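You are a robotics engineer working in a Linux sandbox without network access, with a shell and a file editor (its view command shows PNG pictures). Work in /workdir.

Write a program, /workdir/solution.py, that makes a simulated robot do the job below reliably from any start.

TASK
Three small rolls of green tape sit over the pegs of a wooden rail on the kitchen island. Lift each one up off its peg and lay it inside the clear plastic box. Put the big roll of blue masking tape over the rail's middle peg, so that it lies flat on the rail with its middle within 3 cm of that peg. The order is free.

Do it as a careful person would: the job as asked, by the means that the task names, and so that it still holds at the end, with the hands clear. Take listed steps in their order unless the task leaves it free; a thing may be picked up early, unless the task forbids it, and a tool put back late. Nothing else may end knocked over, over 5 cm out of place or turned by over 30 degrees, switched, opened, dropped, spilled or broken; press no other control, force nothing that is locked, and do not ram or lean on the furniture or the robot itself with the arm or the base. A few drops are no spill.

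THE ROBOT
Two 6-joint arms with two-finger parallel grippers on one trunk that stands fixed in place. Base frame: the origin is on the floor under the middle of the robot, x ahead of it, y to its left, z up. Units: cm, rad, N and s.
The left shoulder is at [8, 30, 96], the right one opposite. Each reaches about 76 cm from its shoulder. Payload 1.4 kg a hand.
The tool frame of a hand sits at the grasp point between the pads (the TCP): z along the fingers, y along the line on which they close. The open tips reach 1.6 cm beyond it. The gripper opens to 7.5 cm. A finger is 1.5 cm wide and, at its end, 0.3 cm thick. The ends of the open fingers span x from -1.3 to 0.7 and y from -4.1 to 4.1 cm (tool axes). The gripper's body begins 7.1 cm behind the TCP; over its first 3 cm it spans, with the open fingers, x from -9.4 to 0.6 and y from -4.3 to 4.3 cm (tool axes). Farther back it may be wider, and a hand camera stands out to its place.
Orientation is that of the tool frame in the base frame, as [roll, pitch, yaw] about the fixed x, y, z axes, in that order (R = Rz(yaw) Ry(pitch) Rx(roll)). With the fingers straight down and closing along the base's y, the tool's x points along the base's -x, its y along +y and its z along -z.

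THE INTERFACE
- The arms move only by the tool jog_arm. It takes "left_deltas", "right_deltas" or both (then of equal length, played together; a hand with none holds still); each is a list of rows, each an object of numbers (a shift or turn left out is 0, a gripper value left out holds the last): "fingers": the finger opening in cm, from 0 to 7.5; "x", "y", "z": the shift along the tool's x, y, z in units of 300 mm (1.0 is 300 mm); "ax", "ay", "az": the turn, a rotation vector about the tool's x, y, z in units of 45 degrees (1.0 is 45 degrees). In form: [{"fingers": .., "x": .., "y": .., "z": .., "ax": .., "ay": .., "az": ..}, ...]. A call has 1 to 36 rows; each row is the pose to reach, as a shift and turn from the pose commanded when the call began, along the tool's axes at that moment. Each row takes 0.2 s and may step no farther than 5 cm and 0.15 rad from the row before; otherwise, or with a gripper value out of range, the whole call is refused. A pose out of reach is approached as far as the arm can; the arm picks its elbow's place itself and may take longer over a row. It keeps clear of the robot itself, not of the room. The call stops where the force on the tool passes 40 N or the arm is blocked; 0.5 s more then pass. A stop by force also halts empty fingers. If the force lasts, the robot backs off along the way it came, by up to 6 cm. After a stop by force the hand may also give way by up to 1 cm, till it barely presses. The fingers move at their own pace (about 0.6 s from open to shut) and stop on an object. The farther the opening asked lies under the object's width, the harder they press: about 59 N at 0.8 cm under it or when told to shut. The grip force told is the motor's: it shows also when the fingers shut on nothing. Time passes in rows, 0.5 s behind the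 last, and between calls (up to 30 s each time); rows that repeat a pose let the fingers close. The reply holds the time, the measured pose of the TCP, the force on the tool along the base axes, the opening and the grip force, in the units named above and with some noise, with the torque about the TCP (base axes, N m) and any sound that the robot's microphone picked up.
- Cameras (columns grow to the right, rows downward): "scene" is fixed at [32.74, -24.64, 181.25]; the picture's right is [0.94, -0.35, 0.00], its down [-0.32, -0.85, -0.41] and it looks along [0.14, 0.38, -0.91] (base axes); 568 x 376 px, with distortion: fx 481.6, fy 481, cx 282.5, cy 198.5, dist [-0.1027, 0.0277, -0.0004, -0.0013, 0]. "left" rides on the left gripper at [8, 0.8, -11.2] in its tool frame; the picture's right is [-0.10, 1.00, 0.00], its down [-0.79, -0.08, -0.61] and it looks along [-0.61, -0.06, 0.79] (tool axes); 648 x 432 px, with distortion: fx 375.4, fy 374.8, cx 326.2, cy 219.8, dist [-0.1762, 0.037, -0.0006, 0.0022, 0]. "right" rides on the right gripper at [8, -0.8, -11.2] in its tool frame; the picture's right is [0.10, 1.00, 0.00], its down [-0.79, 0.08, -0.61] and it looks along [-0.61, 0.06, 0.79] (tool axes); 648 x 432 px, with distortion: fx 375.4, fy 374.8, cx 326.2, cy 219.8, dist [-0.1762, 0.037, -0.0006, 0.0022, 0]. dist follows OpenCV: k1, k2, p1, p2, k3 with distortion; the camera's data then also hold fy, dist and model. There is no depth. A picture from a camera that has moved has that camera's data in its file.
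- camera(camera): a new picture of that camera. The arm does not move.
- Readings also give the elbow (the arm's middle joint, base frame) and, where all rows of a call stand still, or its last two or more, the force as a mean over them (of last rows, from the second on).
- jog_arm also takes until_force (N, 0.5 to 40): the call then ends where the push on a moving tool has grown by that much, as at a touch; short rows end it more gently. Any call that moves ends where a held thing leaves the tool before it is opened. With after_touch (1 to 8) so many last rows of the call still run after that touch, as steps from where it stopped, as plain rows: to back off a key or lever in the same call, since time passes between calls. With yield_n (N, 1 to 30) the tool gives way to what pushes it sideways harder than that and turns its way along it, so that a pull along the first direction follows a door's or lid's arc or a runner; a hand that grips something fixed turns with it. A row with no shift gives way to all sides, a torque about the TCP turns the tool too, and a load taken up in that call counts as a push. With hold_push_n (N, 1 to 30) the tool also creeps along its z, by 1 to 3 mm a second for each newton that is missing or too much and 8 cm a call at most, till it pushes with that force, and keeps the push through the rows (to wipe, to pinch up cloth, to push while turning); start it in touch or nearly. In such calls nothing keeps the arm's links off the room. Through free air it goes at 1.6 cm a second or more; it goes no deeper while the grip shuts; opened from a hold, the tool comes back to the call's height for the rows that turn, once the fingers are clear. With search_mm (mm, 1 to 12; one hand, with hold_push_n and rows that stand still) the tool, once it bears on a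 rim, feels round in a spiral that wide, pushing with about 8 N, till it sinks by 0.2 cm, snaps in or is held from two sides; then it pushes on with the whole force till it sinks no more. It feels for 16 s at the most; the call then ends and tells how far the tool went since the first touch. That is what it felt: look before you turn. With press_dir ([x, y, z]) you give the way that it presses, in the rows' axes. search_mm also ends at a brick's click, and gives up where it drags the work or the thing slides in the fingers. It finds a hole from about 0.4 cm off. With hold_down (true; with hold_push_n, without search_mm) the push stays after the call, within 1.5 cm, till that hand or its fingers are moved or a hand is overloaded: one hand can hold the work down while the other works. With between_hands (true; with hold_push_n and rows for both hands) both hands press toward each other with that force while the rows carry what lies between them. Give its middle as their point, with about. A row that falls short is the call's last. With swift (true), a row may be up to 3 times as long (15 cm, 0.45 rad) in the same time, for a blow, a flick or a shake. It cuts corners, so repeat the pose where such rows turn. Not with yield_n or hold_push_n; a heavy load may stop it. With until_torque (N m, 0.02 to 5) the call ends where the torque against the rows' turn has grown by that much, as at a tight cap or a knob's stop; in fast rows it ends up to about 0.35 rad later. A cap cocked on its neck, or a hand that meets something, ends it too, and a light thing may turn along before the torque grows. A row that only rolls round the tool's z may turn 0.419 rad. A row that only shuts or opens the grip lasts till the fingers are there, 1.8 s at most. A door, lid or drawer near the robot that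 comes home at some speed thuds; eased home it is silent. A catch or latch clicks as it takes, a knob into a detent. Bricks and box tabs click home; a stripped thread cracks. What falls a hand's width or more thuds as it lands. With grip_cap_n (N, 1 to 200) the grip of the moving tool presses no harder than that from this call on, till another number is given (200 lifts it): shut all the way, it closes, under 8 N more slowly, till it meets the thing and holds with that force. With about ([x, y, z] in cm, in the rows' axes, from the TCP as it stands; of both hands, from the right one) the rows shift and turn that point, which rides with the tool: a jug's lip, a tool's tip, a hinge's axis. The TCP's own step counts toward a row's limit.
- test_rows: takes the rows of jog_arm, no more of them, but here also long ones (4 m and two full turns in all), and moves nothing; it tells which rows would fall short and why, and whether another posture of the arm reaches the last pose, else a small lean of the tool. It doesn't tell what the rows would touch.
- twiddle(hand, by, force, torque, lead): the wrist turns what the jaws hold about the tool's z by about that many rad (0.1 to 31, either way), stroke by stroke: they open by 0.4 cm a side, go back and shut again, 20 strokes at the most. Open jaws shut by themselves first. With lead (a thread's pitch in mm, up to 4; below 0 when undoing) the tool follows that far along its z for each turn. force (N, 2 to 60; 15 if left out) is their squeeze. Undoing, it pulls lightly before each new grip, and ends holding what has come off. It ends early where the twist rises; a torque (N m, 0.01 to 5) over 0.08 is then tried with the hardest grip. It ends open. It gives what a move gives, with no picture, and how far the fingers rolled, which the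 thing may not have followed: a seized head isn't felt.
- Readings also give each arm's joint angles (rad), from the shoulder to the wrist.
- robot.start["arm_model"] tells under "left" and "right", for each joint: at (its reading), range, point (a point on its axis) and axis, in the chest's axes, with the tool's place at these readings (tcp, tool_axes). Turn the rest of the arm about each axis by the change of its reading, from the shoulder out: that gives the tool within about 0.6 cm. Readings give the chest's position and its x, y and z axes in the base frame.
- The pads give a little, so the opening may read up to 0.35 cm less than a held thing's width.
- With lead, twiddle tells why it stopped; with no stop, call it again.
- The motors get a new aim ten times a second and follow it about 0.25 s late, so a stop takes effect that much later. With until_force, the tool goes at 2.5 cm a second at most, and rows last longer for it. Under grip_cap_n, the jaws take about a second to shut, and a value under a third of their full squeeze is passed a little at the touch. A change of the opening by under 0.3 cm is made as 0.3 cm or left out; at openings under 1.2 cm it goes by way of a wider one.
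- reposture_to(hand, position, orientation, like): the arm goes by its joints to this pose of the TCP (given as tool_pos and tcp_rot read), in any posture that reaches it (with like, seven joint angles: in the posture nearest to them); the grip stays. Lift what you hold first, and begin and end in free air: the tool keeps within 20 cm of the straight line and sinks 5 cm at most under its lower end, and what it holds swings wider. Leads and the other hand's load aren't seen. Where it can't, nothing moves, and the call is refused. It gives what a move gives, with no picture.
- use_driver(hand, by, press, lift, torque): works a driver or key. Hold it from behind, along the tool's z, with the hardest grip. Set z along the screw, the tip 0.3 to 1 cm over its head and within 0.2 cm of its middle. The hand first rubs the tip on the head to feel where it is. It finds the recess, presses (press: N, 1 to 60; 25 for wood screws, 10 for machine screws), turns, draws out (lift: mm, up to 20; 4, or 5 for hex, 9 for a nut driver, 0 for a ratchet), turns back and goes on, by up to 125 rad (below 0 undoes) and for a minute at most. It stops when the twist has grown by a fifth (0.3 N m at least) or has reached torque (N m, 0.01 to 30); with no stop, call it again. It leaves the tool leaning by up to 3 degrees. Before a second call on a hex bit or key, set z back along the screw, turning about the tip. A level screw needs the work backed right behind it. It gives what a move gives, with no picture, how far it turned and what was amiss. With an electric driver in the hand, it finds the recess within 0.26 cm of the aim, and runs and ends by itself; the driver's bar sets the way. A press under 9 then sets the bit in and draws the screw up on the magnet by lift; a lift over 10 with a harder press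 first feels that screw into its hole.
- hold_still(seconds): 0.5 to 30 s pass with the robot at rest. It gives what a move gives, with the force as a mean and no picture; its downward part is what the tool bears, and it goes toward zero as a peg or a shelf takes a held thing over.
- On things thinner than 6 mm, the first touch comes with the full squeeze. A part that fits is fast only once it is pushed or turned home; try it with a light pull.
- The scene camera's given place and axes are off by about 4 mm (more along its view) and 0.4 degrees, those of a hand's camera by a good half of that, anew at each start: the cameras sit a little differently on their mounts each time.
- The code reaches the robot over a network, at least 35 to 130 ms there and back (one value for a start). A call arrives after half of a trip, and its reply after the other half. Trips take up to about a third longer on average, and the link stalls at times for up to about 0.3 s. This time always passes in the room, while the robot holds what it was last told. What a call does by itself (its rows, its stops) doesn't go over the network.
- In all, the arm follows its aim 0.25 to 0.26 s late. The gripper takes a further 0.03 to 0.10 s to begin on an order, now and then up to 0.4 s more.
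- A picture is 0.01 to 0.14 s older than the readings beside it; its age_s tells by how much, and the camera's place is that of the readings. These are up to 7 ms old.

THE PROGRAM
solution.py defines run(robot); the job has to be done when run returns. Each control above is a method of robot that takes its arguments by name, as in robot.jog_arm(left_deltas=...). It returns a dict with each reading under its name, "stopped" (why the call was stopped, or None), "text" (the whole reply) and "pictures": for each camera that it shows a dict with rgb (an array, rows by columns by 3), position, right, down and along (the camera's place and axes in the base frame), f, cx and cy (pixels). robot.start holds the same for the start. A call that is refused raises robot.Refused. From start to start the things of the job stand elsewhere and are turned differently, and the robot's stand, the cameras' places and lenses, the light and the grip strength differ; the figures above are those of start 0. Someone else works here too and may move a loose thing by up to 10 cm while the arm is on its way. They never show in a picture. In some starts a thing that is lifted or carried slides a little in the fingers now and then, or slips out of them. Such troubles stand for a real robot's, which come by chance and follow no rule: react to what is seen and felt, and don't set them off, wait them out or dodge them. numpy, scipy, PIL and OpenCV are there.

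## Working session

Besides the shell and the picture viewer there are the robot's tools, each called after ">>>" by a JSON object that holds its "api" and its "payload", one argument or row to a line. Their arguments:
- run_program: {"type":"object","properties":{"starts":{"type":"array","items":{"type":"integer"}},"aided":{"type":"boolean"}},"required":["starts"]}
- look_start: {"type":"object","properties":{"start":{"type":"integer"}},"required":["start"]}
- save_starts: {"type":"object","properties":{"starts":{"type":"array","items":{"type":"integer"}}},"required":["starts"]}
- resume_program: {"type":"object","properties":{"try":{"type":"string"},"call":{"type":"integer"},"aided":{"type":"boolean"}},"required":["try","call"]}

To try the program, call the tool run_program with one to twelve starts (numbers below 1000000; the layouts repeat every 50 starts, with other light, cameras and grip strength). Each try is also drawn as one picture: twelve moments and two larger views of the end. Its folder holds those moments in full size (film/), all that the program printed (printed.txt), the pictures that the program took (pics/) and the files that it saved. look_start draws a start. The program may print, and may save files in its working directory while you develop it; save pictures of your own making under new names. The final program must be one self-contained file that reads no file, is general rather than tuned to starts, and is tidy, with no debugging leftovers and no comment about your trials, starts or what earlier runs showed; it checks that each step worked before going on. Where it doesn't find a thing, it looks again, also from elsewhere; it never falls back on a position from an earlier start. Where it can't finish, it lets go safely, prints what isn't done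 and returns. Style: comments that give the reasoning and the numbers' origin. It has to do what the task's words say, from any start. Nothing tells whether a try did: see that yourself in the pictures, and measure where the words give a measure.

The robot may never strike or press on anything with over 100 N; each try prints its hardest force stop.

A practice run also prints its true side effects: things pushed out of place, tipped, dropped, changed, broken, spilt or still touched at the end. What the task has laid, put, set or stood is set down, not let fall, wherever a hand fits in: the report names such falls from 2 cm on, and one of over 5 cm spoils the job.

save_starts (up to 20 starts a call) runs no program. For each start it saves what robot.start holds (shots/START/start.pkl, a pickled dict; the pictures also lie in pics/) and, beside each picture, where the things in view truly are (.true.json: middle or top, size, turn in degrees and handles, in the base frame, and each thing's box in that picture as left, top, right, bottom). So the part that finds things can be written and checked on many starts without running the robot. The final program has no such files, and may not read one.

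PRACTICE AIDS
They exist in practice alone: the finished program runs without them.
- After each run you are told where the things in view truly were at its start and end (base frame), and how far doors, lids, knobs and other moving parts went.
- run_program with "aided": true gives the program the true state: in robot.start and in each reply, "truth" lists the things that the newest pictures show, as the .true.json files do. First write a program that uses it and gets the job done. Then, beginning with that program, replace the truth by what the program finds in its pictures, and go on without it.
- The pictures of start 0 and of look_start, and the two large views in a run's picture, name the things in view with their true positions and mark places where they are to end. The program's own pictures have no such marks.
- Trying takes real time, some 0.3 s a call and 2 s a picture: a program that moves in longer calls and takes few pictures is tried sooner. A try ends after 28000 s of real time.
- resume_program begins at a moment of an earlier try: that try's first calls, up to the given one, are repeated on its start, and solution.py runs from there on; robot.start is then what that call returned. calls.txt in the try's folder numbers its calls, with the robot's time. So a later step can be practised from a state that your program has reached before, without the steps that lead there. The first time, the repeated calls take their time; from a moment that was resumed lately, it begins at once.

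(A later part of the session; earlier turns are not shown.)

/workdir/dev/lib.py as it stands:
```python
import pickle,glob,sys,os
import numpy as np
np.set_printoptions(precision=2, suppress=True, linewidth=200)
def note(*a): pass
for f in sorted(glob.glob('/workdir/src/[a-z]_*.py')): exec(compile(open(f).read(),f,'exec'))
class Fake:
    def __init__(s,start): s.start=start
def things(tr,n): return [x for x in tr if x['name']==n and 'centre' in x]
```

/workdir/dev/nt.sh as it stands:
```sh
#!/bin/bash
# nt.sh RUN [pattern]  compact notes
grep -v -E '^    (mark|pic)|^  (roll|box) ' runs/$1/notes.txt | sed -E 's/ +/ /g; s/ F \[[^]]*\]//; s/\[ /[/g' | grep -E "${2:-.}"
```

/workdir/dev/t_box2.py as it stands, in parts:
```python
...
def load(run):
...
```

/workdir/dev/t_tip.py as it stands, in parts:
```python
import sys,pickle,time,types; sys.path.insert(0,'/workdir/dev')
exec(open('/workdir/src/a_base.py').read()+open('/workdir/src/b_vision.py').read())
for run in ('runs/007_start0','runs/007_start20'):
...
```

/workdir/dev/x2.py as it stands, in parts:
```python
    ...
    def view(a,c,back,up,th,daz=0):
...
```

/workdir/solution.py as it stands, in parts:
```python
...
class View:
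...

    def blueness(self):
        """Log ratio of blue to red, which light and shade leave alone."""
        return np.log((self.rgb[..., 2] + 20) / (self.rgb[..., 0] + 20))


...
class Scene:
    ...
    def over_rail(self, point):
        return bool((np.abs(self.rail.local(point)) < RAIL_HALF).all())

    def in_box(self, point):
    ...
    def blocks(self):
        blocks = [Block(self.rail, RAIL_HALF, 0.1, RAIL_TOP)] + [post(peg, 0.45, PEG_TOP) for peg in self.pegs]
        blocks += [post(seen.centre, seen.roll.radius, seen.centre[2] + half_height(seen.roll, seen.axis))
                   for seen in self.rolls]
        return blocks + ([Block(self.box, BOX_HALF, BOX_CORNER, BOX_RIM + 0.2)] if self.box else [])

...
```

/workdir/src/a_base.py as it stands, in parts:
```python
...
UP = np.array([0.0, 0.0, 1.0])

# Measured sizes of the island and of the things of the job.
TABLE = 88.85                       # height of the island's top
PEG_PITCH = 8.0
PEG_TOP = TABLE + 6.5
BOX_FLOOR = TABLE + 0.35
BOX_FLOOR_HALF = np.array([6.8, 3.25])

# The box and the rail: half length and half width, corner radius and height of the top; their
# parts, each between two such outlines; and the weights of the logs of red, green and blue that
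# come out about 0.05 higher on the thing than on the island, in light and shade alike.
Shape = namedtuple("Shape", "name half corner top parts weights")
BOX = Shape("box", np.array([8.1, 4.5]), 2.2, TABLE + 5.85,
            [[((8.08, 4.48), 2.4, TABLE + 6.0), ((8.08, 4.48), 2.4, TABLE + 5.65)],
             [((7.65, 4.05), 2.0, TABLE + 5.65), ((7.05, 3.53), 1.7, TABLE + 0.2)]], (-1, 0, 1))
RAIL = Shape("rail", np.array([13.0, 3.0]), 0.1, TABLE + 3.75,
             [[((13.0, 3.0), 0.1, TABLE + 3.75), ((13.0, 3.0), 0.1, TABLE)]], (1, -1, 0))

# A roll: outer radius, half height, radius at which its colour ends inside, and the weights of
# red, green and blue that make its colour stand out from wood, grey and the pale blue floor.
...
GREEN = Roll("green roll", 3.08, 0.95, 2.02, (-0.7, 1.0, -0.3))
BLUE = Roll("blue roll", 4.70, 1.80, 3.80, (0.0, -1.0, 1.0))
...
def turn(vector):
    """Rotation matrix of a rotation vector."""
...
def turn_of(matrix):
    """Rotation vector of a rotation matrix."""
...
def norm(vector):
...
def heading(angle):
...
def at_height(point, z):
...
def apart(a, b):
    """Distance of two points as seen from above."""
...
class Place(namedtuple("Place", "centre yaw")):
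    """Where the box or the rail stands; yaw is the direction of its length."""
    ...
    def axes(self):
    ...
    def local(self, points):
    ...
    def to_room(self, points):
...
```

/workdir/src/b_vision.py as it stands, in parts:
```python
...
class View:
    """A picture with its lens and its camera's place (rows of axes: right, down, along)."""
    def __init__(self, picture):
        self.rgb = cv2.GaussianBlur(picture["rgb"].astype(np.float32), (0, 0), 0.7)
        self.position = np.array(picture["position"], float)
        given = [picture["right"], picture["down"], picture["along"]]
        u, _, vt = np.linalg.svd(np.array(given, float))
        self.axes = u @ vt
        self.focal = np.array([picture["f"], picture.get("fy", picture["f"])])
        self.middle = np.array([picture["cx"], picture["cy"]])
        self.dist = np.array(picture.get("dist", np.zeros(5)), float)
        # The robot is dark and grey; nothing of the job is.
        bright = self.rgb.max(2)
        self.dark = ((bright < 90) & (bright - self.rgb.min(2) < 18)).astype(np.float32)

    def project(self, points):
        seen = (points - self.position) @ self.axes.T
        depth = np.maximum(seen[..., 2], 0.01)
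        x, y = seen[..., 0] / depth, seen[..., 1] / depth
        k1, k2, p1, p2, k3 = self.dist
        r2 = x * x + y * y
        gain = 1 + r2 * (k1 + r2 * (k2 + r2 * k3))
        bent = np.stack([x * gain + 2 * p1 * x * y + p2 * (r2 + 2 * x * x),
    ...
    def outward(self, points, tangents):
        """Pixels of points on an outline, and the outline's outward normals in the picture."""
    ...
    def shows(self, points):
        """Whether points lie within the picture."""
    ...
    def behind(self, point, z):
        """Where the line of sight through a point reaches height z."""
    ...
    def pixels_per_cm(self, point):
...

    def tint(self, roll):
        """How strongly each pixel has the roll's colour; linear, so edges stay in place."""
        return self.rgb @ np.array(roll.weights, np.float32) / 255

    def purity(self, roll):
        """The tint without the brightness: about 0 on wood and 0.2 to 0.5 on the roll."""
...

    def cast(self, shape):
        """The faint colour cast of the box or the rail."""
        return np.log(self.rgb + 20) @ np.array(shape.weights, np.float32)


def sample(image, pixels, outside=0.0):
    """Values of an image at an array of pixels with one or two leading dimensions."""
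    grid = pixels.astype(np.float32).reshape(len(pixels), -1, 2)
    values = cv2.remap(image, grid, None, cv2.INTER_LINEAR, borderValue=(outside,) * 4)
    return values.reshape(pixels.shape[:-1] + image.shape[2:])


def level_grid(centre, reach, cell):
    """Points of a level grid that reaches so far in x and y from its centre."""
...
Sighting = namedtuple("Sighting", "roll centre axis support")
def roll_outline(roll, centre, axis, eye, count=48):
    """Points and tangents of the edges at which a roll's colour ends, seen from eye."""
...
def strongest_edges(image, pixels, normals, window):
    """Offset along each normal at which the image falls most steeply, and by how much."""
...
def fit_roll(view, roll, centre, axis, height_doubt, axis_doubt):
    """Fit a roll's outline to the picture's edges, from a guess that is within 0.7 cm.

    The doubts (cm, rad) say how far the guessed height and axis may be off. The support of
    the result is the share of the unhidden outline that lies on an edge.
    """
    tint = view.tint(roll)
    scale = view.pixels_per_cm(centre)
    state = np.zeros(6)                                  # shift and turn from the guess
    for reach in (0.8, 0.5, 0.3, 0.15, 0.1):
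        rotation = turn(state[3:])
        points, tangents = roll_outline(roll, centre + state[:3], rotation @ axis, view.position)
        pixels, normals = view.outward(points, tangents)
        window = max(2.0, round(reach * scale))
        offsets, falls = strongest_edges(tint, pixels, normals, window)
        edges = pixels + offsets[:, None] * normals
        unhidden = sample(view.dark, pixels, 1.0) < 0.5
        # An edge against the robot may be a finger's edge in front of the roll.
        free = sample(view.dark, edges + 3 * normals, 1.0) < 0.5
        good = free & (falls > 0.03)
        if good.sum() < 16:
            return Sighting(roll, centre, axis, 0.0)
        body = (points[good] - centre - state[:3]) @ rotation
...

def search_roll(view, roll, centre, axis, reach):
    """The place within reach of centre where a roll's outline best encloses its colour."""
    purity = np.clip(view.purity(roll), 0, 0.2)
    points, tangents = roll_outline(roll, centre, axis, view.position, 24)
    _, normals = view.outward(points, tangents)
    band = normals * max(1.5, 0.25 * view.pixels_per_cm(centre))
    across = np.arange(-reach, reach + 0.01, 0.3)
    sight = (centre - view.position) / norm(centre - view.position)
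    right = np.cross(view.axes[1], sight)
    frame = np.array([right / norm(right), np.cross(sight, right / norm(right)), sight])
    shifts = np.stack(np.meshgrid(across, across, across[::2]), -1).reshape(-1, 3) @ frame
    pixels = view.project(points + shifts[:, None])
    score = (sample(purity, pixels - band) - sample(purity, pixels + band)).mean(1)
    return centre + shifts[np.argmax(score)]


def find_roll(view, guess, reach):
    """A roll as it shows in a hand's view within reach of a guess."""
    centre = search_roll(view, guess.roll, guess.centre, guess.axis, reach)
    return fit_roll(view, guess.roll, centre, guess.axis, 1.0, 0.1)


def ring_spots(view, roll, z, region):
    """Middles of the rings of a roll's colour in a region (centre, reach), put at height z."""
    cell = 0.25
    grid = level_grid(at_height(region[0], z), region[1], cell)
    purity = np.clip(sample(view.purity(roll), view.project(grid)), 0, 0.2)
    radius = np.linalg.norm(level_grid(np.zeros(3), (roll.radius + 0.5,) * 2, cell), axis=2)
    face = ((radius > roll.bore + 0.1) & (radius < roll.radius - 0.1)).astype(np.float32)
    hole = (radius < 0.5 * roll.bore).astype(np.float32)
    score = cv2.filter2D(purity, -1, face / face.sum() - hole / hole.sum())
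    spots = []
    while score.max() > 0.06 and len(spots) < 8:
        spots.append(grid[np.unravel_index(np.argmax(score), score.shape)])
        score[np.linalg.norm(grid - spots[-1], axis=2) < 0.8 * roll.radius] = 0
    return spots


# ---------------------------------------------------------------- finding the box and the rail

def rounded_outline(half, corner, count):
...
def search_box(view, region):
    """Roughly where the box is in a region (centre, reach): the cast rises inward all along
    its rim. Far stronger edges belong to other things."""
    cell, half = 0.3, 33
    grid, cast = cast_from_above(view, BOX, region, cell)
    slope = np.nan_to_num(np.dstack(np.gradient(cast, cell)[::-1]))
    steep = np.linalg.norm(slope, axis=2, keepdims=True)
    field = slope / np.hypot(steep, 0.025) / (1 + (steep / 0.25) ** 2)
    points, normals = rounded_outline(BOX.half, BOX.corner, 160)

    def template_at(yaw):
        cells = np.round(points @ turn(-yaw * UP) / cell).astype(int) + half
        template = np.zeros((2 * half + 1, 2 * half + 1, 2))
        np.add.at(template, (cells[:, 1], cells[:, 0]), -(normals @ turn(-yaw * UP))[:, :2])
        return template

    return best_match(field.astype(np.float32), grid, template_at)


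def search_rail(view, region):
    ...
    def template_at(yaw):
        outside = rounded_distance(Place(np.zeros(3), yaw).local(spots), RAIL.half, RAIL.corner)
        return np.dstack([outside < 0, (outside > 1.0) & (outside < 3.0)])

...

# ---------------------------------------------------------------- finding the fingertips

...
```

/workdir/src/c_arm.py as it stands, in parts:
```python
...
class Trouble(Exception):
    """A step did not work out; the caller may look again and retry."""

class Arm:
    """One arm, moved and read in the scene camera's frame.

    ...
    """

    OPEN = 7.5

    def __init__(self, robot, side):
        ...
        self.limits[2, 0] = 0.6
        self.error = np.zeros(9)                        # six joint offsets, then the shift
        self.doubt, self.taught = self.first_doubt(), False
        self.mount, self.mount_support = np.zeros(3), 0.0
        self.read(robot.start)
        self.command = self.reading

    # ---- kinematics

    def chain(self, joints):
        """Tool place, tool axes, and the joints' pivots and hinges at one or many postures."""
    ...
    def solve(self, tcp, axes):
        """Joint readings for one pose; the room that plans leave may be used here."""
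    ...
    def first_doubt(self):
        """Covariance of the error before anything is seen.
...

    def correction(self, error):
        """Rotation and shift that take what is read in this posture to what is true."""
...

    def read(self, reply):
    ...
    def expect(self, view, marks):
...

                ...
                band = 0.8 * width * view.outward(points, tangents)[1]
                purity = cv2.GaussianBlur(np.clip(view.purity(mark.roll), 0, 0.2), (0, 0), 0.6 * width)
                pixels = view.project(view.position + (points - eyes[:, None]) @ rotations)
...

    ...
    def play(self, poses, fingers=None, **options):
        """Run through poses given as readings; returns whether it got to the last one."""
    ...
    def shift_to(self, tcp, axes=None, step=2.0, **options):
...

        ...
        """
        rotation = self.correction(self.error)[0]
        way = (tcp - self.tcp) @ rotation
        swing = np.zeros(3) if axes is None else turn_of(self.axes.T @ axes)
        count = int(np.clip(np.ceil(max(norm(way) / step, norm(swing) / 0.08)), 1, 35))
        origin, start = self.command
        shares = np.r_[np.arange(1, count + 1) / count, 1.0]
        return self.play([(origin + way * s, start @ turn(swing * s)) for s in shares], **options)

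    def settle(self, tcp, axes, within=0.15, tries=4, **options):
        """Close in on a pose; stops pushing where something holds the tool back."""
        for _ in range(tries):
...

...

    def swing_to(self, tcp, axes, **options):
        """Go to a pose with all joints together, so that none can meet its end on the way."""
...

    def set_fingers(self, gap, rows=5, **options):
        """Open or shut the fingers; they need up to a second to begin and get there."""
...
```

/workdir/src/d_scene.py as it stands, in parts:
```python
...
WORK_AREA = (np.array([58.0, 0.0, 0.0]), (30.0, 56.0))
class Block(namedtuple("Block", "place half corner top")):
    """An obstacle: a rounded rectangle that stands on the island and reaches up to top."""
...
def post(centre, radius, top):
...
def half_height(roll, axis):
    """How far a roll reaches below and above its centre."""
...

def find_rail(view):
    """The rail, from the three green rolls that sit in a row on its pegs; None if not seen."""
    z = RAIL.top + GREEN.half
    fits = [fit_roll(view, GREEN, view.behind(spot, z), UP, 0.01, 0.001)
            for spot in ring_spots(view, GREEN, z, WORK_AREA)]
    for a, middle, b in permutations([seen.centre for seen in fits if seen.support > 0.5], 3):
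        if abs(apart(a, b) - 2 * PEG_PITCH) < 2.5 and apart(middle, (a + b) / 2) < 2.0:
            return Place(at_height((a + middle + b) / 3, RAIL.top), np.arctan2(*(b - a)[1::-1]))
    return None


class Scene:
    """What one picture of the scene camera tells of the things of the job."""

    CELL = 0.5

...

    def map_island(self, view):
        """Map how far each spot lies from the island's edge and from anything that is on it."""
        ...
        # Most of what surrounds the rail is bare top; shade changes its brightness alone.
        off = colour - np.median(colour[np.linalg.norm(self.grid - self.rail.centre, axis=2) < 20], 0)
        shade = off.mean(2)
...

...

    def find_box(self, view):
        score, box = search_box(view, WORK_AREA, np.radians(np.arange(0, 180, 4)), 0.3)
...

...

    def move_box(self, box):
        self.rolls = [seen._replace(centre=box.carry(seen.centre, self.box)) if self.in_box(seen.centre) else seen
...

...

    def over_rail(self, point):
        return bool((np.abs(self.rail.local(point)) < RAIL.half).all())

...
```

```bash
cd /workdir && python3 - <<'E'
a=open('src/a_base.py').read()
old=a[a.index('# Measured sizes of the island'):a.index('# A roll: outer radius')]
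new='''# Measured sizes of the island and of the things of the job.
TABLE = 88.85                       # height of the island's top
RAIL_TOP = TABLE + 3.75
RAIL_HALF = np.array([13.0, 3.0])   # half length and half width
PEG_PITCH = 8.0
PEG_TOP = RAIL_TOP + 2.7
BOX_RIM = TABLE + 5.85              # height of the middle of the rim's bead
BOX_FLOOR = TABLE + 0.35
BOX_HALF = np.array([8.1, 4.5])     # half length and half width over the rim
BOX_FLOOR_HALF = np.array([6.8, 3.25])
BOX_CORNER = 2.2                    # radius of the rim's corners
# The box's rim and its tub from outside, each between two outlines (half sizes, corner, height).
BOX_PARTS = [[((8.08, 4.48), 2.4, BOX_RIM + 0.15), ((8.08, 4.48), 2.4, BOX_RIM - 0.2)],
             [((7.65, 4.05), 2.0, BOX_RIM - 0.2), ((7.05, 3.53), 1.7, TABLE + 0.2)]]

'''
a=a.replace(old,new)
open('src/a_base.py','w').write(a)

b=open('src/b_vision.py').read()
b=b.replace('''    def cast(self, shape):
        """The faint colour cast of the box or the rail."""
        return np.log(self.rgb + 20) @ np.array(shape.weights, np.float32)
''','''    def blueness(self):
        """Log ratio of blue to red, which light and shade leave alone."""
        return np.log((self.rgb[..., 2] + 20) / (self.rgb[..., 0] + 20))
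''')
old=b[b.index('# ---------------------------------------------------------------- finding the box'):b.index('# ---------------------------------------------------------------- finding the fingertips')]
new='''# ---------------------------------------------------------------- finding the rail

def peg_map(view, feet):
    """How much a view looks like a bare peg standing on each of these points, from 0 to 1.

    The rail is almost the colour of the island, but the pegs are some 30 % yellower.
    """
    blueness = view.blueness()
    aside = np.cross(feet - view.position, UP)
    aside /= np.linalg.norm(aside, axis=-1, keepdims=True) + 1e-9
    votes = []
    for z in (0.5, 1.1, 1.7, 2.3):
        left, peg, right = (sample(blueness, view.project(feet + z * UP + way * aside), np.nan)
                            for way in (-1.1, 0.0, 1.1))
        votes.append(np.clip(np.nan_to_num(np.minimum(left, right) - peg) / 0.25, 0, 1))
    return np.mean(votes, 0) * view.shows(feet)


def search_rail(chart, feet, yaws):
    """Where a map of pegs has three in a row with none between; and how much each peg shows."""
    cell = feet[0, 1, 0] - feet[0, 0, 0]
    chart = cv2.GaussianBlur(chart.astype(np.float32), (0, 0), 0.2 / cell)
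    cells = ((feet - feet[0, 0])[..., :2] / cell).astype(np.float32)
    best = (-np.inf, None, None)
    for yaw in yaws:
        step = (heading(yaw)[:2] * PEG_PITCH / 2 / cell).astype(np.float32)
        row = np.array([sample(chart, cells + k * step) for k in range(-2, 3)])
        score = row[::2].mean(0) + row[::2].min(0) - row[1::2].mean(0)
        i, j = np.unravel_index(np.argmax(score), score.shape)
        if score[i, j] > best[0]:
            best = (score[i, j], Place(feet[i, j], yaw), row[::2, i, j])
    return best[1:]


# ---------------------------------------------------------------- finding the box

def along_line(points, length, marks):
    return np.column_stack([np.interp(marks, length, values) for values in points.T])


def rounded_outline(half, corner, count):
    """Evenly spaced points and outward normals of a level rounded rectangle about the origin."""
    angles = np.linspace(0, 2 * np.pi, 2000, endpoint=False) + 1e-3
    normals = heading(np.r_[angles, angles[0]])
    points = np.sign(normals) * np.r_[np.subtract(half, corner), 0] + corner * normals
    length = np.r_[0, np.cumsum(np.linalg.norm(np.diff(points, axis=0), axis=1))]
    marks = (np.arange(count) + 0.5) * length[-1] / count
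    return along_line(points, length, marks), along_line(normals, length, marks)


def search_box(view, region):
    """The best match of the rim's outline within a region (centre, reach).

    The clear plastic makes what lies behind it about 5 % bluer. A match scores by the share of
    the outline along which the blueness rises inward; far stronger edges belong to other things.
    """
    cell, half = 0.3, 33
    grid = level_grid(at_height(region[0], BOX_RIM), np.add(region[1], half * cell), cell)
    blur = max(0.1, 0.4 * cell * view.pixels_per_cm(grid.mean((0, 1))))
    top = sample(cv2.GaussianBlur(view.blueness(), (0, 0), blur), view.project(grid), np.nan)
    top[~view.shows(grid)] = np.nan
    slope = np.gradient(cv2.GaussianBlur(top, (0, 0), 0.17 / cell), cell)
    slope = np.nan_to_num(np.dstack(slope[::-1]))
    steep = np.linalg.norm(slope, axis=2, keepdims=True)
    field = (slope / np.hypot(steep, 0.025) / (1 + (steep / 0.25) ** 2)).astype(np.float32)
    points, normals = rounded_outline(BOX_HALF, BOX_CORNER, 160)
    best = (-np.inf, None)
    for yaw in np.radians(np.arange(0, 180, 4)):
        rotation = turn(yaw * UP)
        cells = np.round(points @ rotation.T / cell).astype(int) + half
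        template = np.zeros((2 * half + 1, 2 * half + 1, 2), np.float32)
        np.add.at(template, (cells[:, 1], cells[:, 0]), -(normals @ rotation.T)[:, :2])
        _, score, _, (i, j) = cv2.minMaxLoc(cv2.matchTemplate(field, template, cv2.TM_CCORR))
        if score > best[0]:
            best = (score, Place(grid[j + half, i + half], yaw))
    return best[1]


def box_silhouette(view, box, count=100):
    """Points (in the box's own axes) on its silhouette, their pixels and outward normals."""
    def flatten(points):
        seen = (box.to_room(points) - view.position) @ view.axes.T
        return (seen[:, :2] / np.maximum(seen[:, 2:], 1.0)).astype(np.float32)

    hulls = []
    for part in BOX_PARTS:
        points = np.vstack([rounded_outline(half, corner, 120)[0] + (z - BOX_RIM) * UP
                            for half, corner, z in part])
        order = cv2.convexHull(flatten(points), returnPoints=False).ravel()
        hulls.append(points[np.r_[order[::-1], order[-1]]])
    points, tangents = [], []
    for hull, other in permutations(hulls):
        length = np.r_[0, np.cumsum(np.linalg.norm(np.diff(flatten(hull), axis=0), axis=1))]
        marks = (np.arange(count) + 0.5) * length[-1] / count
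        here, ahead = (along_line(hull, length, marks + step) for step in (0, 0.4 * marks[0]))
        cover = flatten(other)
        bare = [cv2.pointPolygonTest(cover, spot, False) < 0 for spot in flatten(here).tolist()]
        points.append(here[bare])
        tangents.append((ahead - here)[bare])
    points = np.vstack(points)
    return (points, *view.outward(box.to_room(points), np.vstack(tangents) @ box.axes.T))


def clear_of_things(view):
    """Where a picture shows neither the robot nor a roll, nor their blurred edges."""
    hidden = (view.dark > 0.5) | (view.purity(GREEN) > 0.08) | (view.purity(BLUE) > 0.15)
    return 1 - cv2.dilate(hidden.astype(np.float32), np.ones((7, 7), np.uint8))


def nudge_box(view, box, reach, swing):
    """The place within reach and swing of a guess at which the box's silhouette fits best."""
    scale = view.pixels_per_cm(box.centre)
    clear = clear_of_things(view)
    blueness, weight = (cv2.GaussianBlur(image, (0, 0), max(0.6, 0.1 * scale))
                        for image in (view.blueness() * clear, clear))
    blueness /= weight + 1e-6
    shifts = level_grid(np.zeros(3), (reach, reach), 0.25).reshape(-1, 1, 3)
    best = (-np.inf, box)
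    for yaw in box.yaw + np.linspace(-swing, swing, 2 * int(swing / 0.04) + 1):
        turned = Place(box.centre, yaw)
        points, _, normals = box_silhouette(view, turned, 60)
        pixels = view.project(turned.to_room(points) + shifts)
        inner, outer = (pixels + way * max(1.5, 0.25 * scale) * normals for way in (-1, 1))
        rise = sample(blueness, inner) - sample(blueness, outer)
        votes = rise / np.hypot(rise, 0.025) / (1 + (rise / 0.2) ** 2)
        score = (votes * sample(clear, inner) * sample(clear, outer)).mean(1)
        if score.max() > best[0]:
            best = (score.max(), Place(box.centre + shifts[score.argmax(), 0], yaw))
    return best[1]


def fit_box(view, box, height_doubt):
    """Fit the box's silhouette to the picture's edges, from a guess that is within 0.6 cm.

    Returns the place and the share of the unhidden silhouette that lies on an edge.
    """
    scale = view.pixels_per_cm(box.centre)
    blueness = cv2.GaussianBlur(view.blueness(), (0, 0), max(0.5, 0.07 * scale))
    clear = clear_of_things(view)
    state = np.zeros(4)                                  # shift and turn from the guess

    def place(s):
        return Place(box.centre + s[:3], box.yaw + s[3])

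    for reach in (0.7, 0.45, 0.3, 0.3):
        points, pixels, out = box_silhouette(view, place(state))
        offsets, falls = strongest_edges(blueness, pixels, out, max(2.0, round(reach * scale)))
        edges = pixels + offsets[:, None] * out
        free = sample(clear, pixels) * sample(clear, edges) > 0.5
        good = free & (falls > 0.008) & (falls < 0.15)
        if good.sum() < 20:
            return box, 0.0

        def misfit(s):
            moved = view.project(place(s).to_room(points))
            return ((moved - edges) * out).sum(1)[good] / max(0.6, 0.07 * scale)

        for _ in range(3):
            weight = 1 / np.sqrt(1 + (misfit(state) * 0.3 / reach) ** 2)
            state = least_squares(lambda s: np.r_[weight * misfit(s), s[:2], s[2] / height_doubt],
                                  state, max_nfev=4).x
    on_edge = (np.abs(misfit(state)) < 1.5).sum()
    return place(state), float(on_edge / max(free.sum(), 0.4 * len(points)))


def find_box(view, guess, reach):
    """The box as it shows in a hand's view within reach of a guess, and the fit's support.

    Glare in the box can mislead the search, so several heights and the guess itself are tried.
    """
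    guesses = [nudge_box(view, Place(guess.centre + z * UP, guess.yaw), reach, 0.08 * reach)
               for z in (-0.5, 0.0, 0.5)]
    return max((fit_box(view, box, 0.3) for box in [guess] + guesses), key=lambda fit: fit[1])


'''
b=b.replace(old,new)
open('src/b_vision.py','w').write(b)

d=open('src/d_scene.py').read()
old=d[d.index('def find_rail(view):'):d.index('class Scene:')]
new='''def find_rail(view):
    """The rail in the scene camera's view, from its pegs, bare or ringed; None if not seen."""
    feet = level_grid(at_height(WORK_AREA[0], RAIL_TOP), WORK_AREA[1], 0.25)
    chart = peg_map(view, feet)
    for spot in ring_spots(view, GREEN, RAIL_TOP + 2 * GREEN.half, WORK_AREA):
        # A roll may sit over 1 cm off its peg, and what shows in its hole is all brown.
        off = np.linalg.norm((feet - spot)[..., :2], axis=2)
        chart = np.where(off < GREEN.radius, 0.8 - 0.08 * off ** 2, chart)
    rail, pegs = search_rail(chart, feet, np.radians(np.arange(0, 180, 1.5)))
    note("  rail", rail.centre, np.degrees(rail.yaw), pegs)  # DBG
    return rail if pegs.min() > 0.25 else None


'''
d=d.replace(old,new)
open('src/d_scene.py','w').write(d)
E
sed -i 's/RAIL\.top/RAIL_TOP/g; s/RAIL\.half/RAIL_HALF/g; s/BOX\.top/BOX_RIM/g; s/BOX\.half/BOX_HALF/g; s/BOX\.corner/BOX_CORNER/g' src/[c-f]_*.py
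cat >> dev/lib.py <<'E'
import json,time
def load_pic(path):
    p=json.load(open(path[:-4]+'.json')); p['rgb']=cv2.imread(path)[...,::-1]; return View(p)
E
cat > dev/t_rail.py <<'E'
exec(open('/workdir/dev/lib.py').read())
L=[]
def note(*a): L.append(a)
t0=time.time()
if sys.argv[1]=='shots':
  for i in range(60):
    st=pickle.load(open(f'shots/{i}/start.pkl','rb')); v=View(st['pictures']['scene'])
    tr=json.load(open(glob.glob(f'shots/{i}/pics/*scene.true.json')[0]))['things']
    r=things(tr,'dowelled rail')[0]; c=np.array(r['centre'])
    find_rail(v); _,p,yaw,pegs=L[-1]
    if apart(p,c)>1.5 or abs(yaw-90)>2 or pegs.min()<.7: print(i,(p-c)[:2],yaw,pegs)
else:
  for r in sys.argv[1:]:
    for f in sorted(glob.glob(f'runs/{r}/pics/*scene.png'))[1:]:
        find_rail(load_pic(f)); print(f[5:-10],*L[-1][1:])
print(time.time()-t0)
E
export OMP_NUM_THREADS=1; python3 dev/t_rail.py shots > out/a.txt & python3 dev/t_rail.py '01[02]*'; wait; cat out/a.txt
```

```text
010_start10/pics/041 [62.25 -6.   92.6 ] 96.00000000000001 [0.76 0.79 0.74]
010_start11/pics/000 [62.  -1.5 92.6] 93.0 [0.78 0.78 0.78]
010_start11/pics/044 [62.25 -1.75 92.6 ] 96.00000000000001 [0.74 0.79 0.76]
010_start18/pics/000 [63.5  2.  92.6] 90.0 [0.77 0.77 0.79]
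010_start18/pics/044 [64.   2.  92.6] 88.5 [0.77 0.75 0.75]
010_start2/pics/000 [67.75  6.   92.6 ] 90.0 [0.74 0.74 0.74]
010_start2/pics/045 [67.75  6.25 92.6 ] 90.0 [0.73 0.73 0.73]
010_start4/pics/000 [67.25 15.   92.6 ] 90.0 [0.74 0.74 0.74]
010_start4/pics/039 [67.25 15.   92.6 ] 90.0 [0.74 0.74 0.71]
010_start5/pics/000 [61.25 12.25 92.6 ] 90.0 [0.77 0.77 0.77]
010_start5/pics/044 [62.25 12.75 92.6 ] 90.0 [0.77 0.75 0.75]
010_start6/pics/000 [67.25 14.   92.6 ] 90.0 [0.75 0.74 0.74]
010_start6/pics/041 [67.   14.25 92.6 ] 90.0 [0.77 0.75 0.75]
010_start8/pics/000 [62.5  23.75 92.6 ] 93.0 [0.77 0.79 0.78]
010_start8/pics/040 [63.   23.75 92.6 ] 90.0 [0.77 0.77 0.77]
012_start0/pics/000 [61.25 12.   92.6 ] 90.0 [0.79 0.79 0.79]
012_start0/pics/006 [61.25 12.   92.6 ] 90.0 [0.79 0.79 0.79]
012_start0/pics/049 [61.   11.75 92.6 ] 90.0 [0.78 0.78 0.9 ]
012_start0/pics/071 [61.   11.75 92.6 ] 90.0 [0.78 0.78 0.92]
012_start0/pics/094 [61.   11.75 92.6 ] 90.0 [0.78 0.78 0.91]
012_start0/pics/115 [61.   11.75 92.6 ] 90.0 [0.78 0.78 0.92]
012_start0/pics/136 [61.   11.75 92.6 ] 90.0 [0.78 0.78 0.9 ]
012_start0/pics/157 [61.   11.75 92.6 ] 90.0 [0.78 0.78 0.92]
012_start0/pics/177 [61.   11.75 92.6 ] 90.0 [0.78 0.78 0.9 ]
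012_start0/pics/214 [61.   11.75 92.6 ] 90.0 [0.78 0.78 0.91]
012_start21/pics/000 [63.   15.75 92.6 ] 94.5 [0.75 0.79 0.76]
012_start21/pics/006 [63.5 16.  92.6] 90.0 [0.75 0.75 0.77]
012_start21/pics/045 [63.25 15.5  92.6 ] 91.5 [0.78 0.79 0.88]
012_start21/pics/087 [63.25 15.5  92.6 ] 91.5 [0.78 0.79 0.88]
012_start21/pics/124 [62.75 15.5  92.6 ] 90.0 [0.79 0.86 0.92]
012_start21/pics/165 [62.75 15.5  92.6 ] 90.0 [0.79 0.86 0.92]
012_start21/pics/198 [62.75 15.25 92.6 ] 90.0 [0.89 0.9  0.87]
012_start21/pics/236 [62.75 15.25 92.6 ] 90.0 [0.9  0.91 0.86]
012_start21/pics/263 [62.75 15.25 92.6 ] 90.0 [0.87 0.81 0.86]
24.853333234786987
8 [0.5  0.05] 93.0 [0.77 0.79 0.78]
9 [0.75 0.85] 85.5 [0.75 0.79 0.76]
11 [0.  1.1] 93.0 [0.78 0.78 0.78]
14 [ 0.75 -0.55] 93.0 [0.78 0.79 0.76]
16 [-0.5  -0.25] 93.0 [0.76 0.79 0.79]
18 [1.5 0.5] 90.0 [0.77 0.77 0.79]
21 [1.   1.15] 94.5 [0.75 0.79 0.76]
26 [-1.    0.25] 94.5 [0.76 0.79 0.76]
30 [0.25 0.1 ] 93.0 [0.78 0.79 0.76]
36 [ 0.   -0.05] 84.0 [0.74 0.79 0.74]
37 [0.75 0.7 ] 87.0 [0.78 0.79 0.78]
39 [0.25 1.1 ] 85.5 [0.76 0.79 0.76]
47 [0.25 0.1 ] 94.5 [0.76 0.79 0.76]
48 [0.5  0.15] 84.0 [0.73 0.79 0.74]
49 [-0.25  1.35] 85.5 [0.76 0.79 0.76]
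51 [0.   0.25] 84.0 [0.73 0.79 0.74]
58 [-1.25  1.05] 90.0 [0.77 0.77 0.77]
41.330267667770386
```

```bash
cd /workdir && python3 - <<'E'
b=open('src/b_vision.py').read()
old=b[b.index('def search_rail('):b.index('# ---------------------------------------------------------------- finding the box')]
new='''def search_rail(view, region, yaws, rings=()):
    """The rail in a region, where three pegs stand in a row; and how well each one shows.

    rings: middles of green rolls at the rail's height; each may hide a peg.
    """
    cell = 0.25
    feet = level_grid(at_height(region[0], RAIL_TOP), region[1], cell)
    pegs = cv2.GaussianBlur(peg_map(view, feet).astype(np.float32), (0, 0), 0.2 / cell)
    # An edge looks like pegs all along, so what shows between the three counts against them.
    gaps = pegs.copy()
    for ring in rings:
        off = np.linalg.norm((feet - ring)[..., :2], axis=2)
        pegs[off < 2.5] = 0.8 - 0.1 * off[off < 2.5] ** 2
        gaps[off < 5.0] = 0
    cells = ((feet - feet[0, 0])[..., :2] / cell).astype(np.float32)
    best = (-np.inf, None, None)
    for yaw in yaws:
        step = (heading(yaw)[:2] * PEG_PITCH / cell).astype(np.float32)
        row = np.array([sample(pegs, cells + k * step) for k in (-1, 0, 1)])
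        score = row.mean(0) + row.min(0) - sum(sample(gaps, cells + k * step) for k in (-0.5, 0.5))
        i, j = np.unravel_index(np.argmax(score), score.shape)
        if score[i, j] > best[0]:
            best = (score[i, j], Place(feet[i, j], yaw), row[:, i, j])
    return best[1:]


'''
b=b.replace(old,new)
open('src/b_vision.py','w').write(b)
d=open('src/d_scene.py').read()
old=d[d.index('def find_rail(view):'):d.index('class Scene:')]
new='''def find_rail(view):
    """The rail in the scene camera's view; None if it isn't seen."""
    rings = ring_spots(view, GREEN, RAIL_TOP + 2 * GREEN.half, WORK_AREA)
    rail, pegs = search_rail(view, WORK_AREA, np.radians(np.arange(0, 180, 2)), rings)
    note("  rail", rail.centre, np.degrees(rail.yaw), pegs)  # DBG
    return rail if pegs.min() > 0.25 else None


'''
d=d.replace(old,new)
open('src/d_scene.py','w').write(d)
E
export OMP_NUM_THREADS=1; python3 dev/t_rail.py shots > out/a.txt & python3 dev/t_rail.py '012_start21'; wait; cat out/a.txt;  dev/nt.sh 012_start21 'TRUTH|TAKE|LAY|TROUBLE|box seen' | tail -8; ls runs/012_start21/pics/*.png | tail -12
```

```text
012_start21/pics/006 [63.  15.5 92.6] 90.0 [0.8  0.8  0.79]
012_start21/pics/045 [63.  15.5 92.6] 90.0 [0.8 0.8 0.9]
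012_start21/pics/087 [63.  15.5 92.6] 90.0 [0.8 0.8 0.9]
012_start21/pics/124 [63.  15.5 92.6] 90.0 [0.8  0.86 0.9 ]
012_start21/pics/165 [63.  15.5 92.6] 90.0 [0.8  0.86 0.91]
012_start21/pics/198 [62.75 15.25 92.6 ] 90.0 [0.89 0.9  0.87]
012_start21/pics/236 [62.75 15.25 92.6 ] 90.0 [0.9  0.91 0.86]
012_start21/pics/263 [62.75 15.25 92.6 ] 90.0 [0.87 0.81 0.86]
4.707173585891724
30.570637464523315
LAY [46.23 -0.78 91.1 ] cost 0.00 tilt 0.00 az -37.43
 box seen [0.03 -0.11 0.05] 0.37 0.80
LAY [46.26 -0.89 91.1 ] cost 0.00 tilt 0.00 az -37.51
 box seen [0.2 -0. -0.16] -0.40 0.90
 TRUTH insu [47.1, 1.8, 90.1] y-75 t0 | insu [45.6, -1.5, 92.0] y-109 t0 | insu [43.9, -4.7, 90.1] y-88 t0 | mask [48.2, 26.0, 90.6] y-116 t0 |
TAKE left blue roll [48.95 26.94 90.65] cost 0.21 hold [-0.18 -4.15 1.06] pitch 45.00 az -4.08 goal [62.98 15.42 92.6 ]
LAY [62.98 15.42 92.6 ] cost 0.02 tilt 0.00 az -24.36
 TRUTH insu [47.1, 1.8, 90.1] y-75 t0 | insu [45.6, -1.5, 92.0] y-109 t0 | insu [43.9, -4.7, 90.1] y-88 t0 | mask [62.6, 14.6, 94.4] y-140 t0 |
runs/012_start21/pics/217_left.png
runs/012_start21/pics/229_left.png
runs/012_start21/pics/234_left.png
runs/012_start21/pics/236_scene.png
runs/012_start21/pics/238_left.png
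runs/012_start21/pics/242_left.png
runs/012_start21/pics/245_left.png
runs/012_start21/pics/250_left.png
runs/012_start21/pics/252_left.png
runs/012_start21/pics/256_left.png
runs/012_start21/pics/260_left.png
runs/012_start21/pics/263_scene.png
```

```bash
cd /workdir && python3 dev/mont.py runs/012_start21 3 432 217_ 229_ 234_ 236_ 250_ 252_ 256_ 260_ 263_
```

```text
(no output)
```

View /workdir/out/m.png

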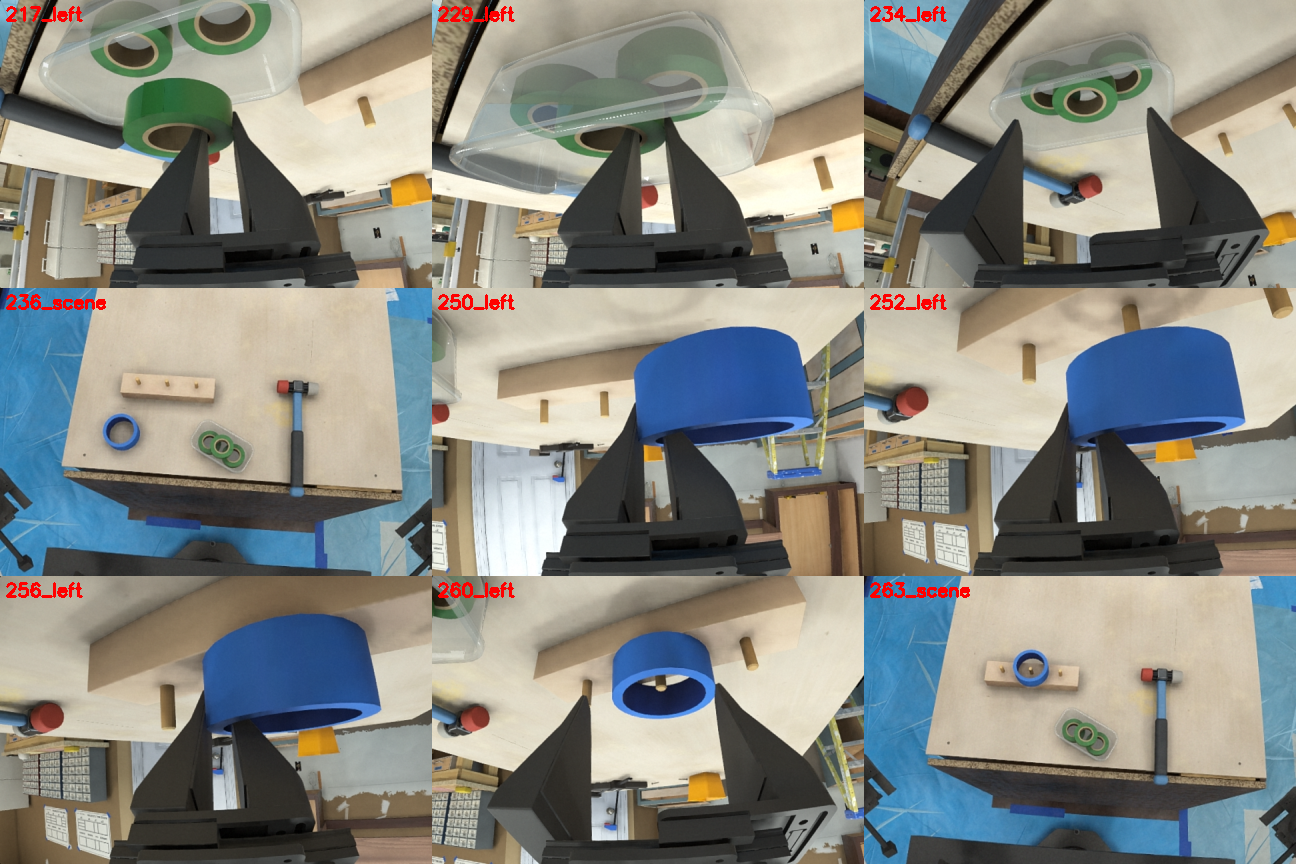

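```bash
cd /workdir && python3 - <<'E'
b=open('src/b_vision.py').read()
old=b[b.index('def search_roll('):b.index('def ring_spots(')]
new='''def search_roll(view, roll, centre, axis, reach):
    """The place within reach of centre where a roll's outline best encloses its colour, and
    how well it does."""
    points, tangents = roll_outline(roll, centre, axis, view.position, 24)
    _, normals = view.outward(points, tangents)
    band = normals * max(1.5, 0.25 * view.pixels_per_cm(centre))
    across = np.arange(-reach, reach + 0.01, 0.3)
    sight = (centre - view.position) / norm(centre - view.position)
    right = np.cross(view.axes[1], sight)
    frame = np.array([right / norm(right), np.cross(sight, right / norm(right)), sight])
    shifts = np.stack(np.meshgrid(across, across, across[::2]), -1).reshape(-1, 3) @ frame
    pixels = view.project(points + shifts[:, None])
    purity = view.purity[roll]
    score = (sample(purity, pixels - band) - sample(purity, pixels + band)).mean(1)
    return centre + shifts[np.argmax(score)], score.max()


def best_supported(sightings):
    return max(sightings, key=lambda seen: seen.support)


def find_roll(view, guess, reach):
    """A roll as it shows within reach of a guess, with about the guessed tilt."""
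    centre, _ = search_roll(view, guess.roll, guess.centre, guess.axis, reach)
    return best_supported(fit_roll(view, guess.roll, start, guess.axis, 1.0, 0.1)
                          for start in (guess.centre, centre))


def find_tilted_roll(view, guess, reach):
    """A roll as it shows within reach of a guess, however it is tilted."""
    axes = [turn(tilt * heading(way)) @ UP for tilt in np.radians([15, 35, 55, 80])
            for way in np.linspace(0, 2 * np.pi, round(20 * np.sin(tilt)), endpoint=False)]
    matches = sorted(((*search_roll(view, guess.roll, guess.centre, axis, reach), axis)
                      for axis in axes), key=lambda match: -match[1])
    seen = best_supported(fit_roll(view, guess.roll, centre, axis, 1.0, 0.3)
                          for centre, _, axis in matches[:5])
    return seen._replace(axis=np.copysign(1, seen.axis[2]) * seen.axis)


'''
b=b.replace(old,new)
b=b.replace('''        self.dark = ((bright < 90) & (bright - self.rgb.min(2) < 18)).astype(np.float32)
''','''        self.dark = ((bright < 90) & (bright - self.rgb.min(2) < 18)).astype(np.float32)
        # How strongly each pixel has a roll's colour; linear, so that edges stay in place.
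        self.tint = {roll: self.rgb @ np.float32(roll.weights) / 255 for roll in (GREEN, BLUE)}
        # The same without the brightness: 0 on wood, and cut off at 0.2, which a roll passes.
        self.purity = {roll: np.clip(tint * 255 / (bright + 25), 0, 0.2)
                       for roll, tint in self.tint.items()}
        # The log ratio of blue to red, which light and shade leave alone.
        self.blueness = np.log((self.rgb[..., 2] + 20) / (self.rgb[..., 0] + 20))
''')
old=b[b.index("\n    def tint(self, roll):"):b.index("\n\ndef sample(")]
b=b.replace(old,'')
b=b.replace("    tint = view.tint(roll)\n","").replace("strongest_edges(tint, pixels","strongest_edges(view.tint[roll], pixels")
b=b.replace("purity = np.clip(sample(view.purity(roll), view.project(grid)), 0, 0.2)","purity = sample(view.purity[roll], view.project(grid)) * view.shows(grid)")
b=b.replace("view.purity(GREEN)","view.purity[GREEN]").replace("view.purity(BLUE)","view.purity[BLUE]")
b=b.replace("    blueness = view.blueness()\n","").replace("(sample(blueness, view.project(feet + z * UP + way * aside), np.nan)","(sample(view.blueness, view.project(feet + z * UP + way * aside), np.nan)").replace("view.blueness()","view.blueness")
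b=b.replace('''    feet = level_grid(at_height(region[0], RAIL_TOP), region[1], cell)
''','''    feet = level_grid(at_height(region[0], RAIL_TOP), np.add(region[1], PEG_PITCH), cell)
''').replace('''    cells = ((feet - feet[0, 0])[..., :2] / cell).astype(np.float32)
''','''    middles = level_grid(at_height(region[0], RAIL_TOP), region[1], cell)
    cells = ((middles - feet[0, 0])[..., :2] / cell).astype(np.float32)
''').replace("Place(feet[i, j], yaw), row[:, i, j])","Place(middles[i, j], yaw), row[:, i, j])")
open('src/b_vision.py','w').write(b)

c=open('src/c_arm.py').read()
c=c.replace("cv2.GaussianBlur(np.clip(view.purity(mark.roll), 0, 0.2), (0, 0), 0.6 * width)","cv2.GaussianBlur(view.purity[mark.roll], (0, 0), 0.6 * width)")
c=c.replace('''        self.error = np.zeros(9)                        # six joint offsets, then the shift
        self.doubt, self.taught = self.first_doubt(), False
        self.mount, self.mount_support = np.zeros(3), 0.0
        self.read(robot.start)
''','''        self.mount, self.mount_support = np.zeros(3), 0.0
        self.error = np.zeros(9)                        # six joint offsets, then the shift
        self.doubt, self.taught = self.first_doubt(), False
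        self.read(robot.start)
''')
c=c.replace('''    def correction(self, error):''','''    def doubt_again(self):
        """Let the next views overrule what was learnt; a moved roll may have misled it."""
        self.doubt = self.doubt + 0.5 * self.first_doubt()

    def correction(self, error):''')
old=c[c.index("        rotation = self.correction(self.error)[0]\n        way ="):c.index("    def settle(")]
new='''        origin, start = self.command
        way = (tcp - self.tcp) @ self.correction(self.error)[0]
        end = start if axes is None else start @ self.axes.T @ axes
        return self.play(straight(self.command, (origin + way, end), step), **options)

'''
c=c.replace(old,new)
old=c[c.index("    def swing_to("):c.index("    def set_fingers(")]
new='''    def raised(self, joints):
        """A posture with the tool 3.5 cm higher, by the shoulder alone, which keeps the reach."""
        at, _, pivots, hinges = self.chain(joints)
        change = np.zeros(6)
        change[1] = 3.5 / np.cross(hinges[1], at - pivots[1])[2]
        return np.clip(joints + np.clip(change, -0.12, 0.12), *(self.limits + [-0.06, 0.06]).T)

    def swing_to(self, tcp, axes, **options):
        """Go to a pose with all joints together, so that none can meet its end on the way.

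        Friction lets the hand hang up to 2 cm low meanwhile, enough to hook a carried roll on a
        peg. So it rises first and comes down last.
        """
        goal = self.solve(tcp, axes)
        start, end = self.raised(self.joints), self.raised(goal)
        for count in range(2, 150):
            share = np.linspace(0, 1, count)
            share += 0.6 * (3 * share ** 2 - 2 * share ** 3 - share)            # gentle at both ends
            at, rotations = self.chain(start + np.outer(share, end - start))[:2]
            at[:, 2] = np.maximum(at[:, 2], at[0, 2] + share * (at[-1, 2] - at[0, 2]))   # no dip
            swings = turn_of(rotations[:-1].swapaxes(1, 2) @ rotations[1:])
            if np.linalg.norm([np.diff(at, axis=0) / 4.0, swings / 0.13], axis=2).max() < 1:
                break
        arc = list(zip(at, rotations))
        poses = straight(self.command, arc[0]) + arc[1:] + straight(arc[-1], self.chain(goal)[:2])
        all(self.play(poses[i:i + 36], **options) for i in range(0, len(poses), 36))
        if norm(self.tcp - tcp) > 4.5:
            raise Trouble(f"the {self.side} arm was stopped on its way")

'''
c=c.replace(old,new)
c=c.replace('''class Arm:
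''','''def straight(start, end, step=2.0):
    """Poses on the straight way between two; the last comes twice, to let the arm catch up."""
    way, swing = end[0] - start[0], turn_of(start[1].T @ end[1])
    count = int(np.clip(np.ceil(max(norm(way) / step, norm(swing) / 0.08)), 1, 35))
    shares = np.r_[np.arange(1, count + 1) / count, 1.0]
    return [(start[0] + way * share, start[1] @ turn(swing * share)) for share in shares]


class Arm:
''')
open('src/c_arm.py','w').write(c)

d=open('src/d_scene.py').read()
old=d[d.index('def find_rail(view):'):d.index('    def map_island(')]
new='''class Scene:
    """What one picture tells of the things of the job; what it doesn't show is None or missing.

    slack: how far (cm) the camera's place may be off. The scene camera's is right by definition.
    """

    CELL = 0.5

    def __init__(self, view, slack=0.01):
        rings = ring_spots(view, GREEN, RAIL_TOP + 2 * GREEN.half, WORK_AREA)
        rail, pegs = search_rail(view, WORK_AREA, np.radians(np.arange(0, 180, 2)), rings)
        box, support = fit_box(view, search_box(view, WORK_AREA), slack)
        note("  rail", rail.centre, np.degrees(rail.yaw), pegs, "box", box.centre, np.degrees(box.yaw), support)  # DBG
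        # True matches give 0.7 or more, for a peg and for the box alike.
        self.rail = rail if pegs.min() > 0.3 else None
        self.box = box if support > 0.6 else None
        self.rolls = self.find_rolls(view, GREEN, slack)[:3] + self.find_rolls(view, BLUE, slack)[:1]

    # ---- finding

'''
d=d.replace(old,new)
d=d.replace("np.linalg.norm(self.grid - self.rail.centre, axis=2) < 20","np.linalg.norm(self.grid - self.rail.centre, axis=2) < 20")
old=d[d.index('    def find_box(self, view):'):d.index('    def move_box(')]
new='''    def rest(self, view, seen):
        """Move a sighting along its line of sight till it lies on the rail, the box or the island."""
        on_rail, in_box, on_island = (view.behind(seen.centre, z + half_height(seen.roll, seen.axis))
                                      for z in (RAIL_TOP, BOX_FLOOR, TABLE))
        centre = on_rail if self.over_rail(on_rail) else in_box if self.in_box(in_box) else on_island
        return seen._replace(centre=centre)

    def find_rolls(self, view, roll, slack):
        """Rolls of one kind, the clearest first."""
        found = []
        for spot in ring_spots(view, roll, TABLE + 2 * roll.half, WORK_AREA):
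            # The spot is the middle of the top face; a first rest tells what the roll lies on.
            guess = self.rest(view, Sighting(roll, spot - roll.half * UP, UP, 0.0))
            centre = view.behind(spot, guess.centre[2] + roll.half) - roll.half * UP
            seen = fit_roll(view, roll, centre, UP, slack, 0.1 * slack)._replace(axis=UP)
            # In the box the rolls hide parts of each other; elsewhere a poor fit hints at a tilt.
            if seen.support < 0.7 and not self.in_box(seen.centre):
                tilted = find_tilted_roll(view, seen, roll.radius)
                seen = tilted if tilted.support > seen.support + 0.15 else seen
            seen = self.rest(view, seen)
            note("  roll", roll.name, seen.centre, seen.axis, seen.support)  # DBG
            if seen.support > (0.35 if self.in_box(seen.centre) else 0.5):
                found.append(seen)
        found.sort(key=lambda seen: -seen.support)
        return [seen for i, seen in enumerate(found) if not any(same(seen, other) for other in found[:i])]

    def complete(self, other):
        """Take over from another scene what this one lacks."""
        self.rail, self.box = self.rail or other.rail, self.box or other.box
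        self.rolls += [seen for seen in other.rolls if not any(same(seen, own) for own in self.rolls)]

'''
d=d.replace(old,new)
d=d.replace('''class Scene:''','''def same(a, b):
    """Whether two sightings are of one roll; stacked rolls in the box lie 3.5 cm apart."""
    return a.roll is b.roll and apart(a.centre, b.centre) < 2.4


class Scene:''')
d=d.replace('''        return bool((np.abs(self.rail.local(point)) < RAIL_HALF).all())
''','''        return self.rail is not None and (np.abs(self.rail.local(point)) < RAIL_HALF).all()
''')
d=d.replace('''        blocks = [Block(self.rail, RAIL_HALF, 0.1, RAIL_TOP)] + [post(peg, 0.45, PEG_TOP) for peg in self.pegs]
''','''        blocks = [Block(self.rail, RAIL_HALF, 0.1, RAIL_TOP)]
        blocks += [post(self.rail.centre + k * PEG_PITCH * heading(self.rail.yaw), 0.45, PEG_TOP) for k in (-1, 0, 1)]
''')
d=d.replace('''    def over_rail(self, point):''','''    def rolls_of(self, roll, boxed):
        return [seen for seen in self.rolls if seen.roll is roll and self.in_box(seen.centre) == boxed]

    def over_rail(self, point):''')
open('src/d_scene.py','w').write(d)
E
sed -n '/^class Scene/,/def on_map/p' src/d_scene.py | head -50; python3 - <<'E'
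import pickle
st=pickle.load(open('/workdir/shots/0/start.pkl','rb')); print(st['arm_model']['left']['range'])
E
```

```text
class Scene:
    """What one picture tells of the things of the job; what it doesn't show is None or missing.

    slack: how far (cm) the camera's place may be off. The scene camera's is right by definition.
    """

    CELL = 0.5

    def __init__(self, view, slack=0.01):
        rings = ring_spots(view, GREEN, RAIL_TOP + 2 * GREEN.half, WORK_AREA)
        rail, pegs = search_rail(view, WORK_AREA, np.radians(np.arange(0, 180, 2)), rings)
        box, support = fit_box(view, search_box(view, WORK_AREA), slack)
        note("  rail", rail.centre, np.degrees(rail.yaw), pegs, "box", box.centre, np.degrees(box.yaw), support)  # DBG
        # True matches give 0.7 or more, for a peg and for the box alike.
        self.rail = rail if pegs.min() > 0.3 else None
        self.box = box if support > 0.6 else None
        self.rolls = self.find_rolls(view, GREEN, slack)[:3] + self.find_rolls(view, BLUE, slack)[:1]

    # ---- finding

    def map_island(self, view):
        """Map how far each spot lies from the island's edge and from anything that is on it."""
        self.grid = level_grid(at_height(WORK_AREA[0], TABLE), WORK_AREA[1], self.CELL)
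        colour = np.log(sample(view.rgb, view.project(self.grid)) + 10)
        # Most of what surrounds the rail is bare top; shade changes its brightness alone.
        off = colour - np.median(colour[np.linalg.norm(self.grid - self.rail.centre, axis=2) < 20], 0)
        shade = off.mean(2)
        bare = (np.abs(off - shade[..., None]).max(2) < 0.13) & (shade > -0.5)
        bare = cv2.morphologyEx(bare.astype(np.uint8), cv2.MORPH_OPEN, np.ones((3, 3), np.uint8))
        outline = max(cv2.findContours(bare, cv2.RETR_EXTERNAL, cv2.CHAIN_APPROX_SIMPLE)[0], key=cv2.contourArea)
        island = cv2.fillConvexPoly(np.zeros_like(bare), cv2.convexHull(outline), 1)
        things = cv2.morphologyEx(island & (1 - bare), cv2.MORPH_OPEN, np.ones((3, 3), np.uint8))
        self.to_edge = cv2.distanceTransform(island, cv2.DIST_L2, 5) * self.CELL
        self.to_things = cv2.distanceTransform(1 - things, cv2.DIST_L2, 5) * self.CELL

    def on_map(self, chart, points, outside):
[[-2.58309, 3.01942], [-1.53589, 2.05949], [0.0, 0.0], [0.03491, 3.05433], [-1.53589, 1.53589], [0.03491, 3.10669], [-2.05949, 2.05949]]
```

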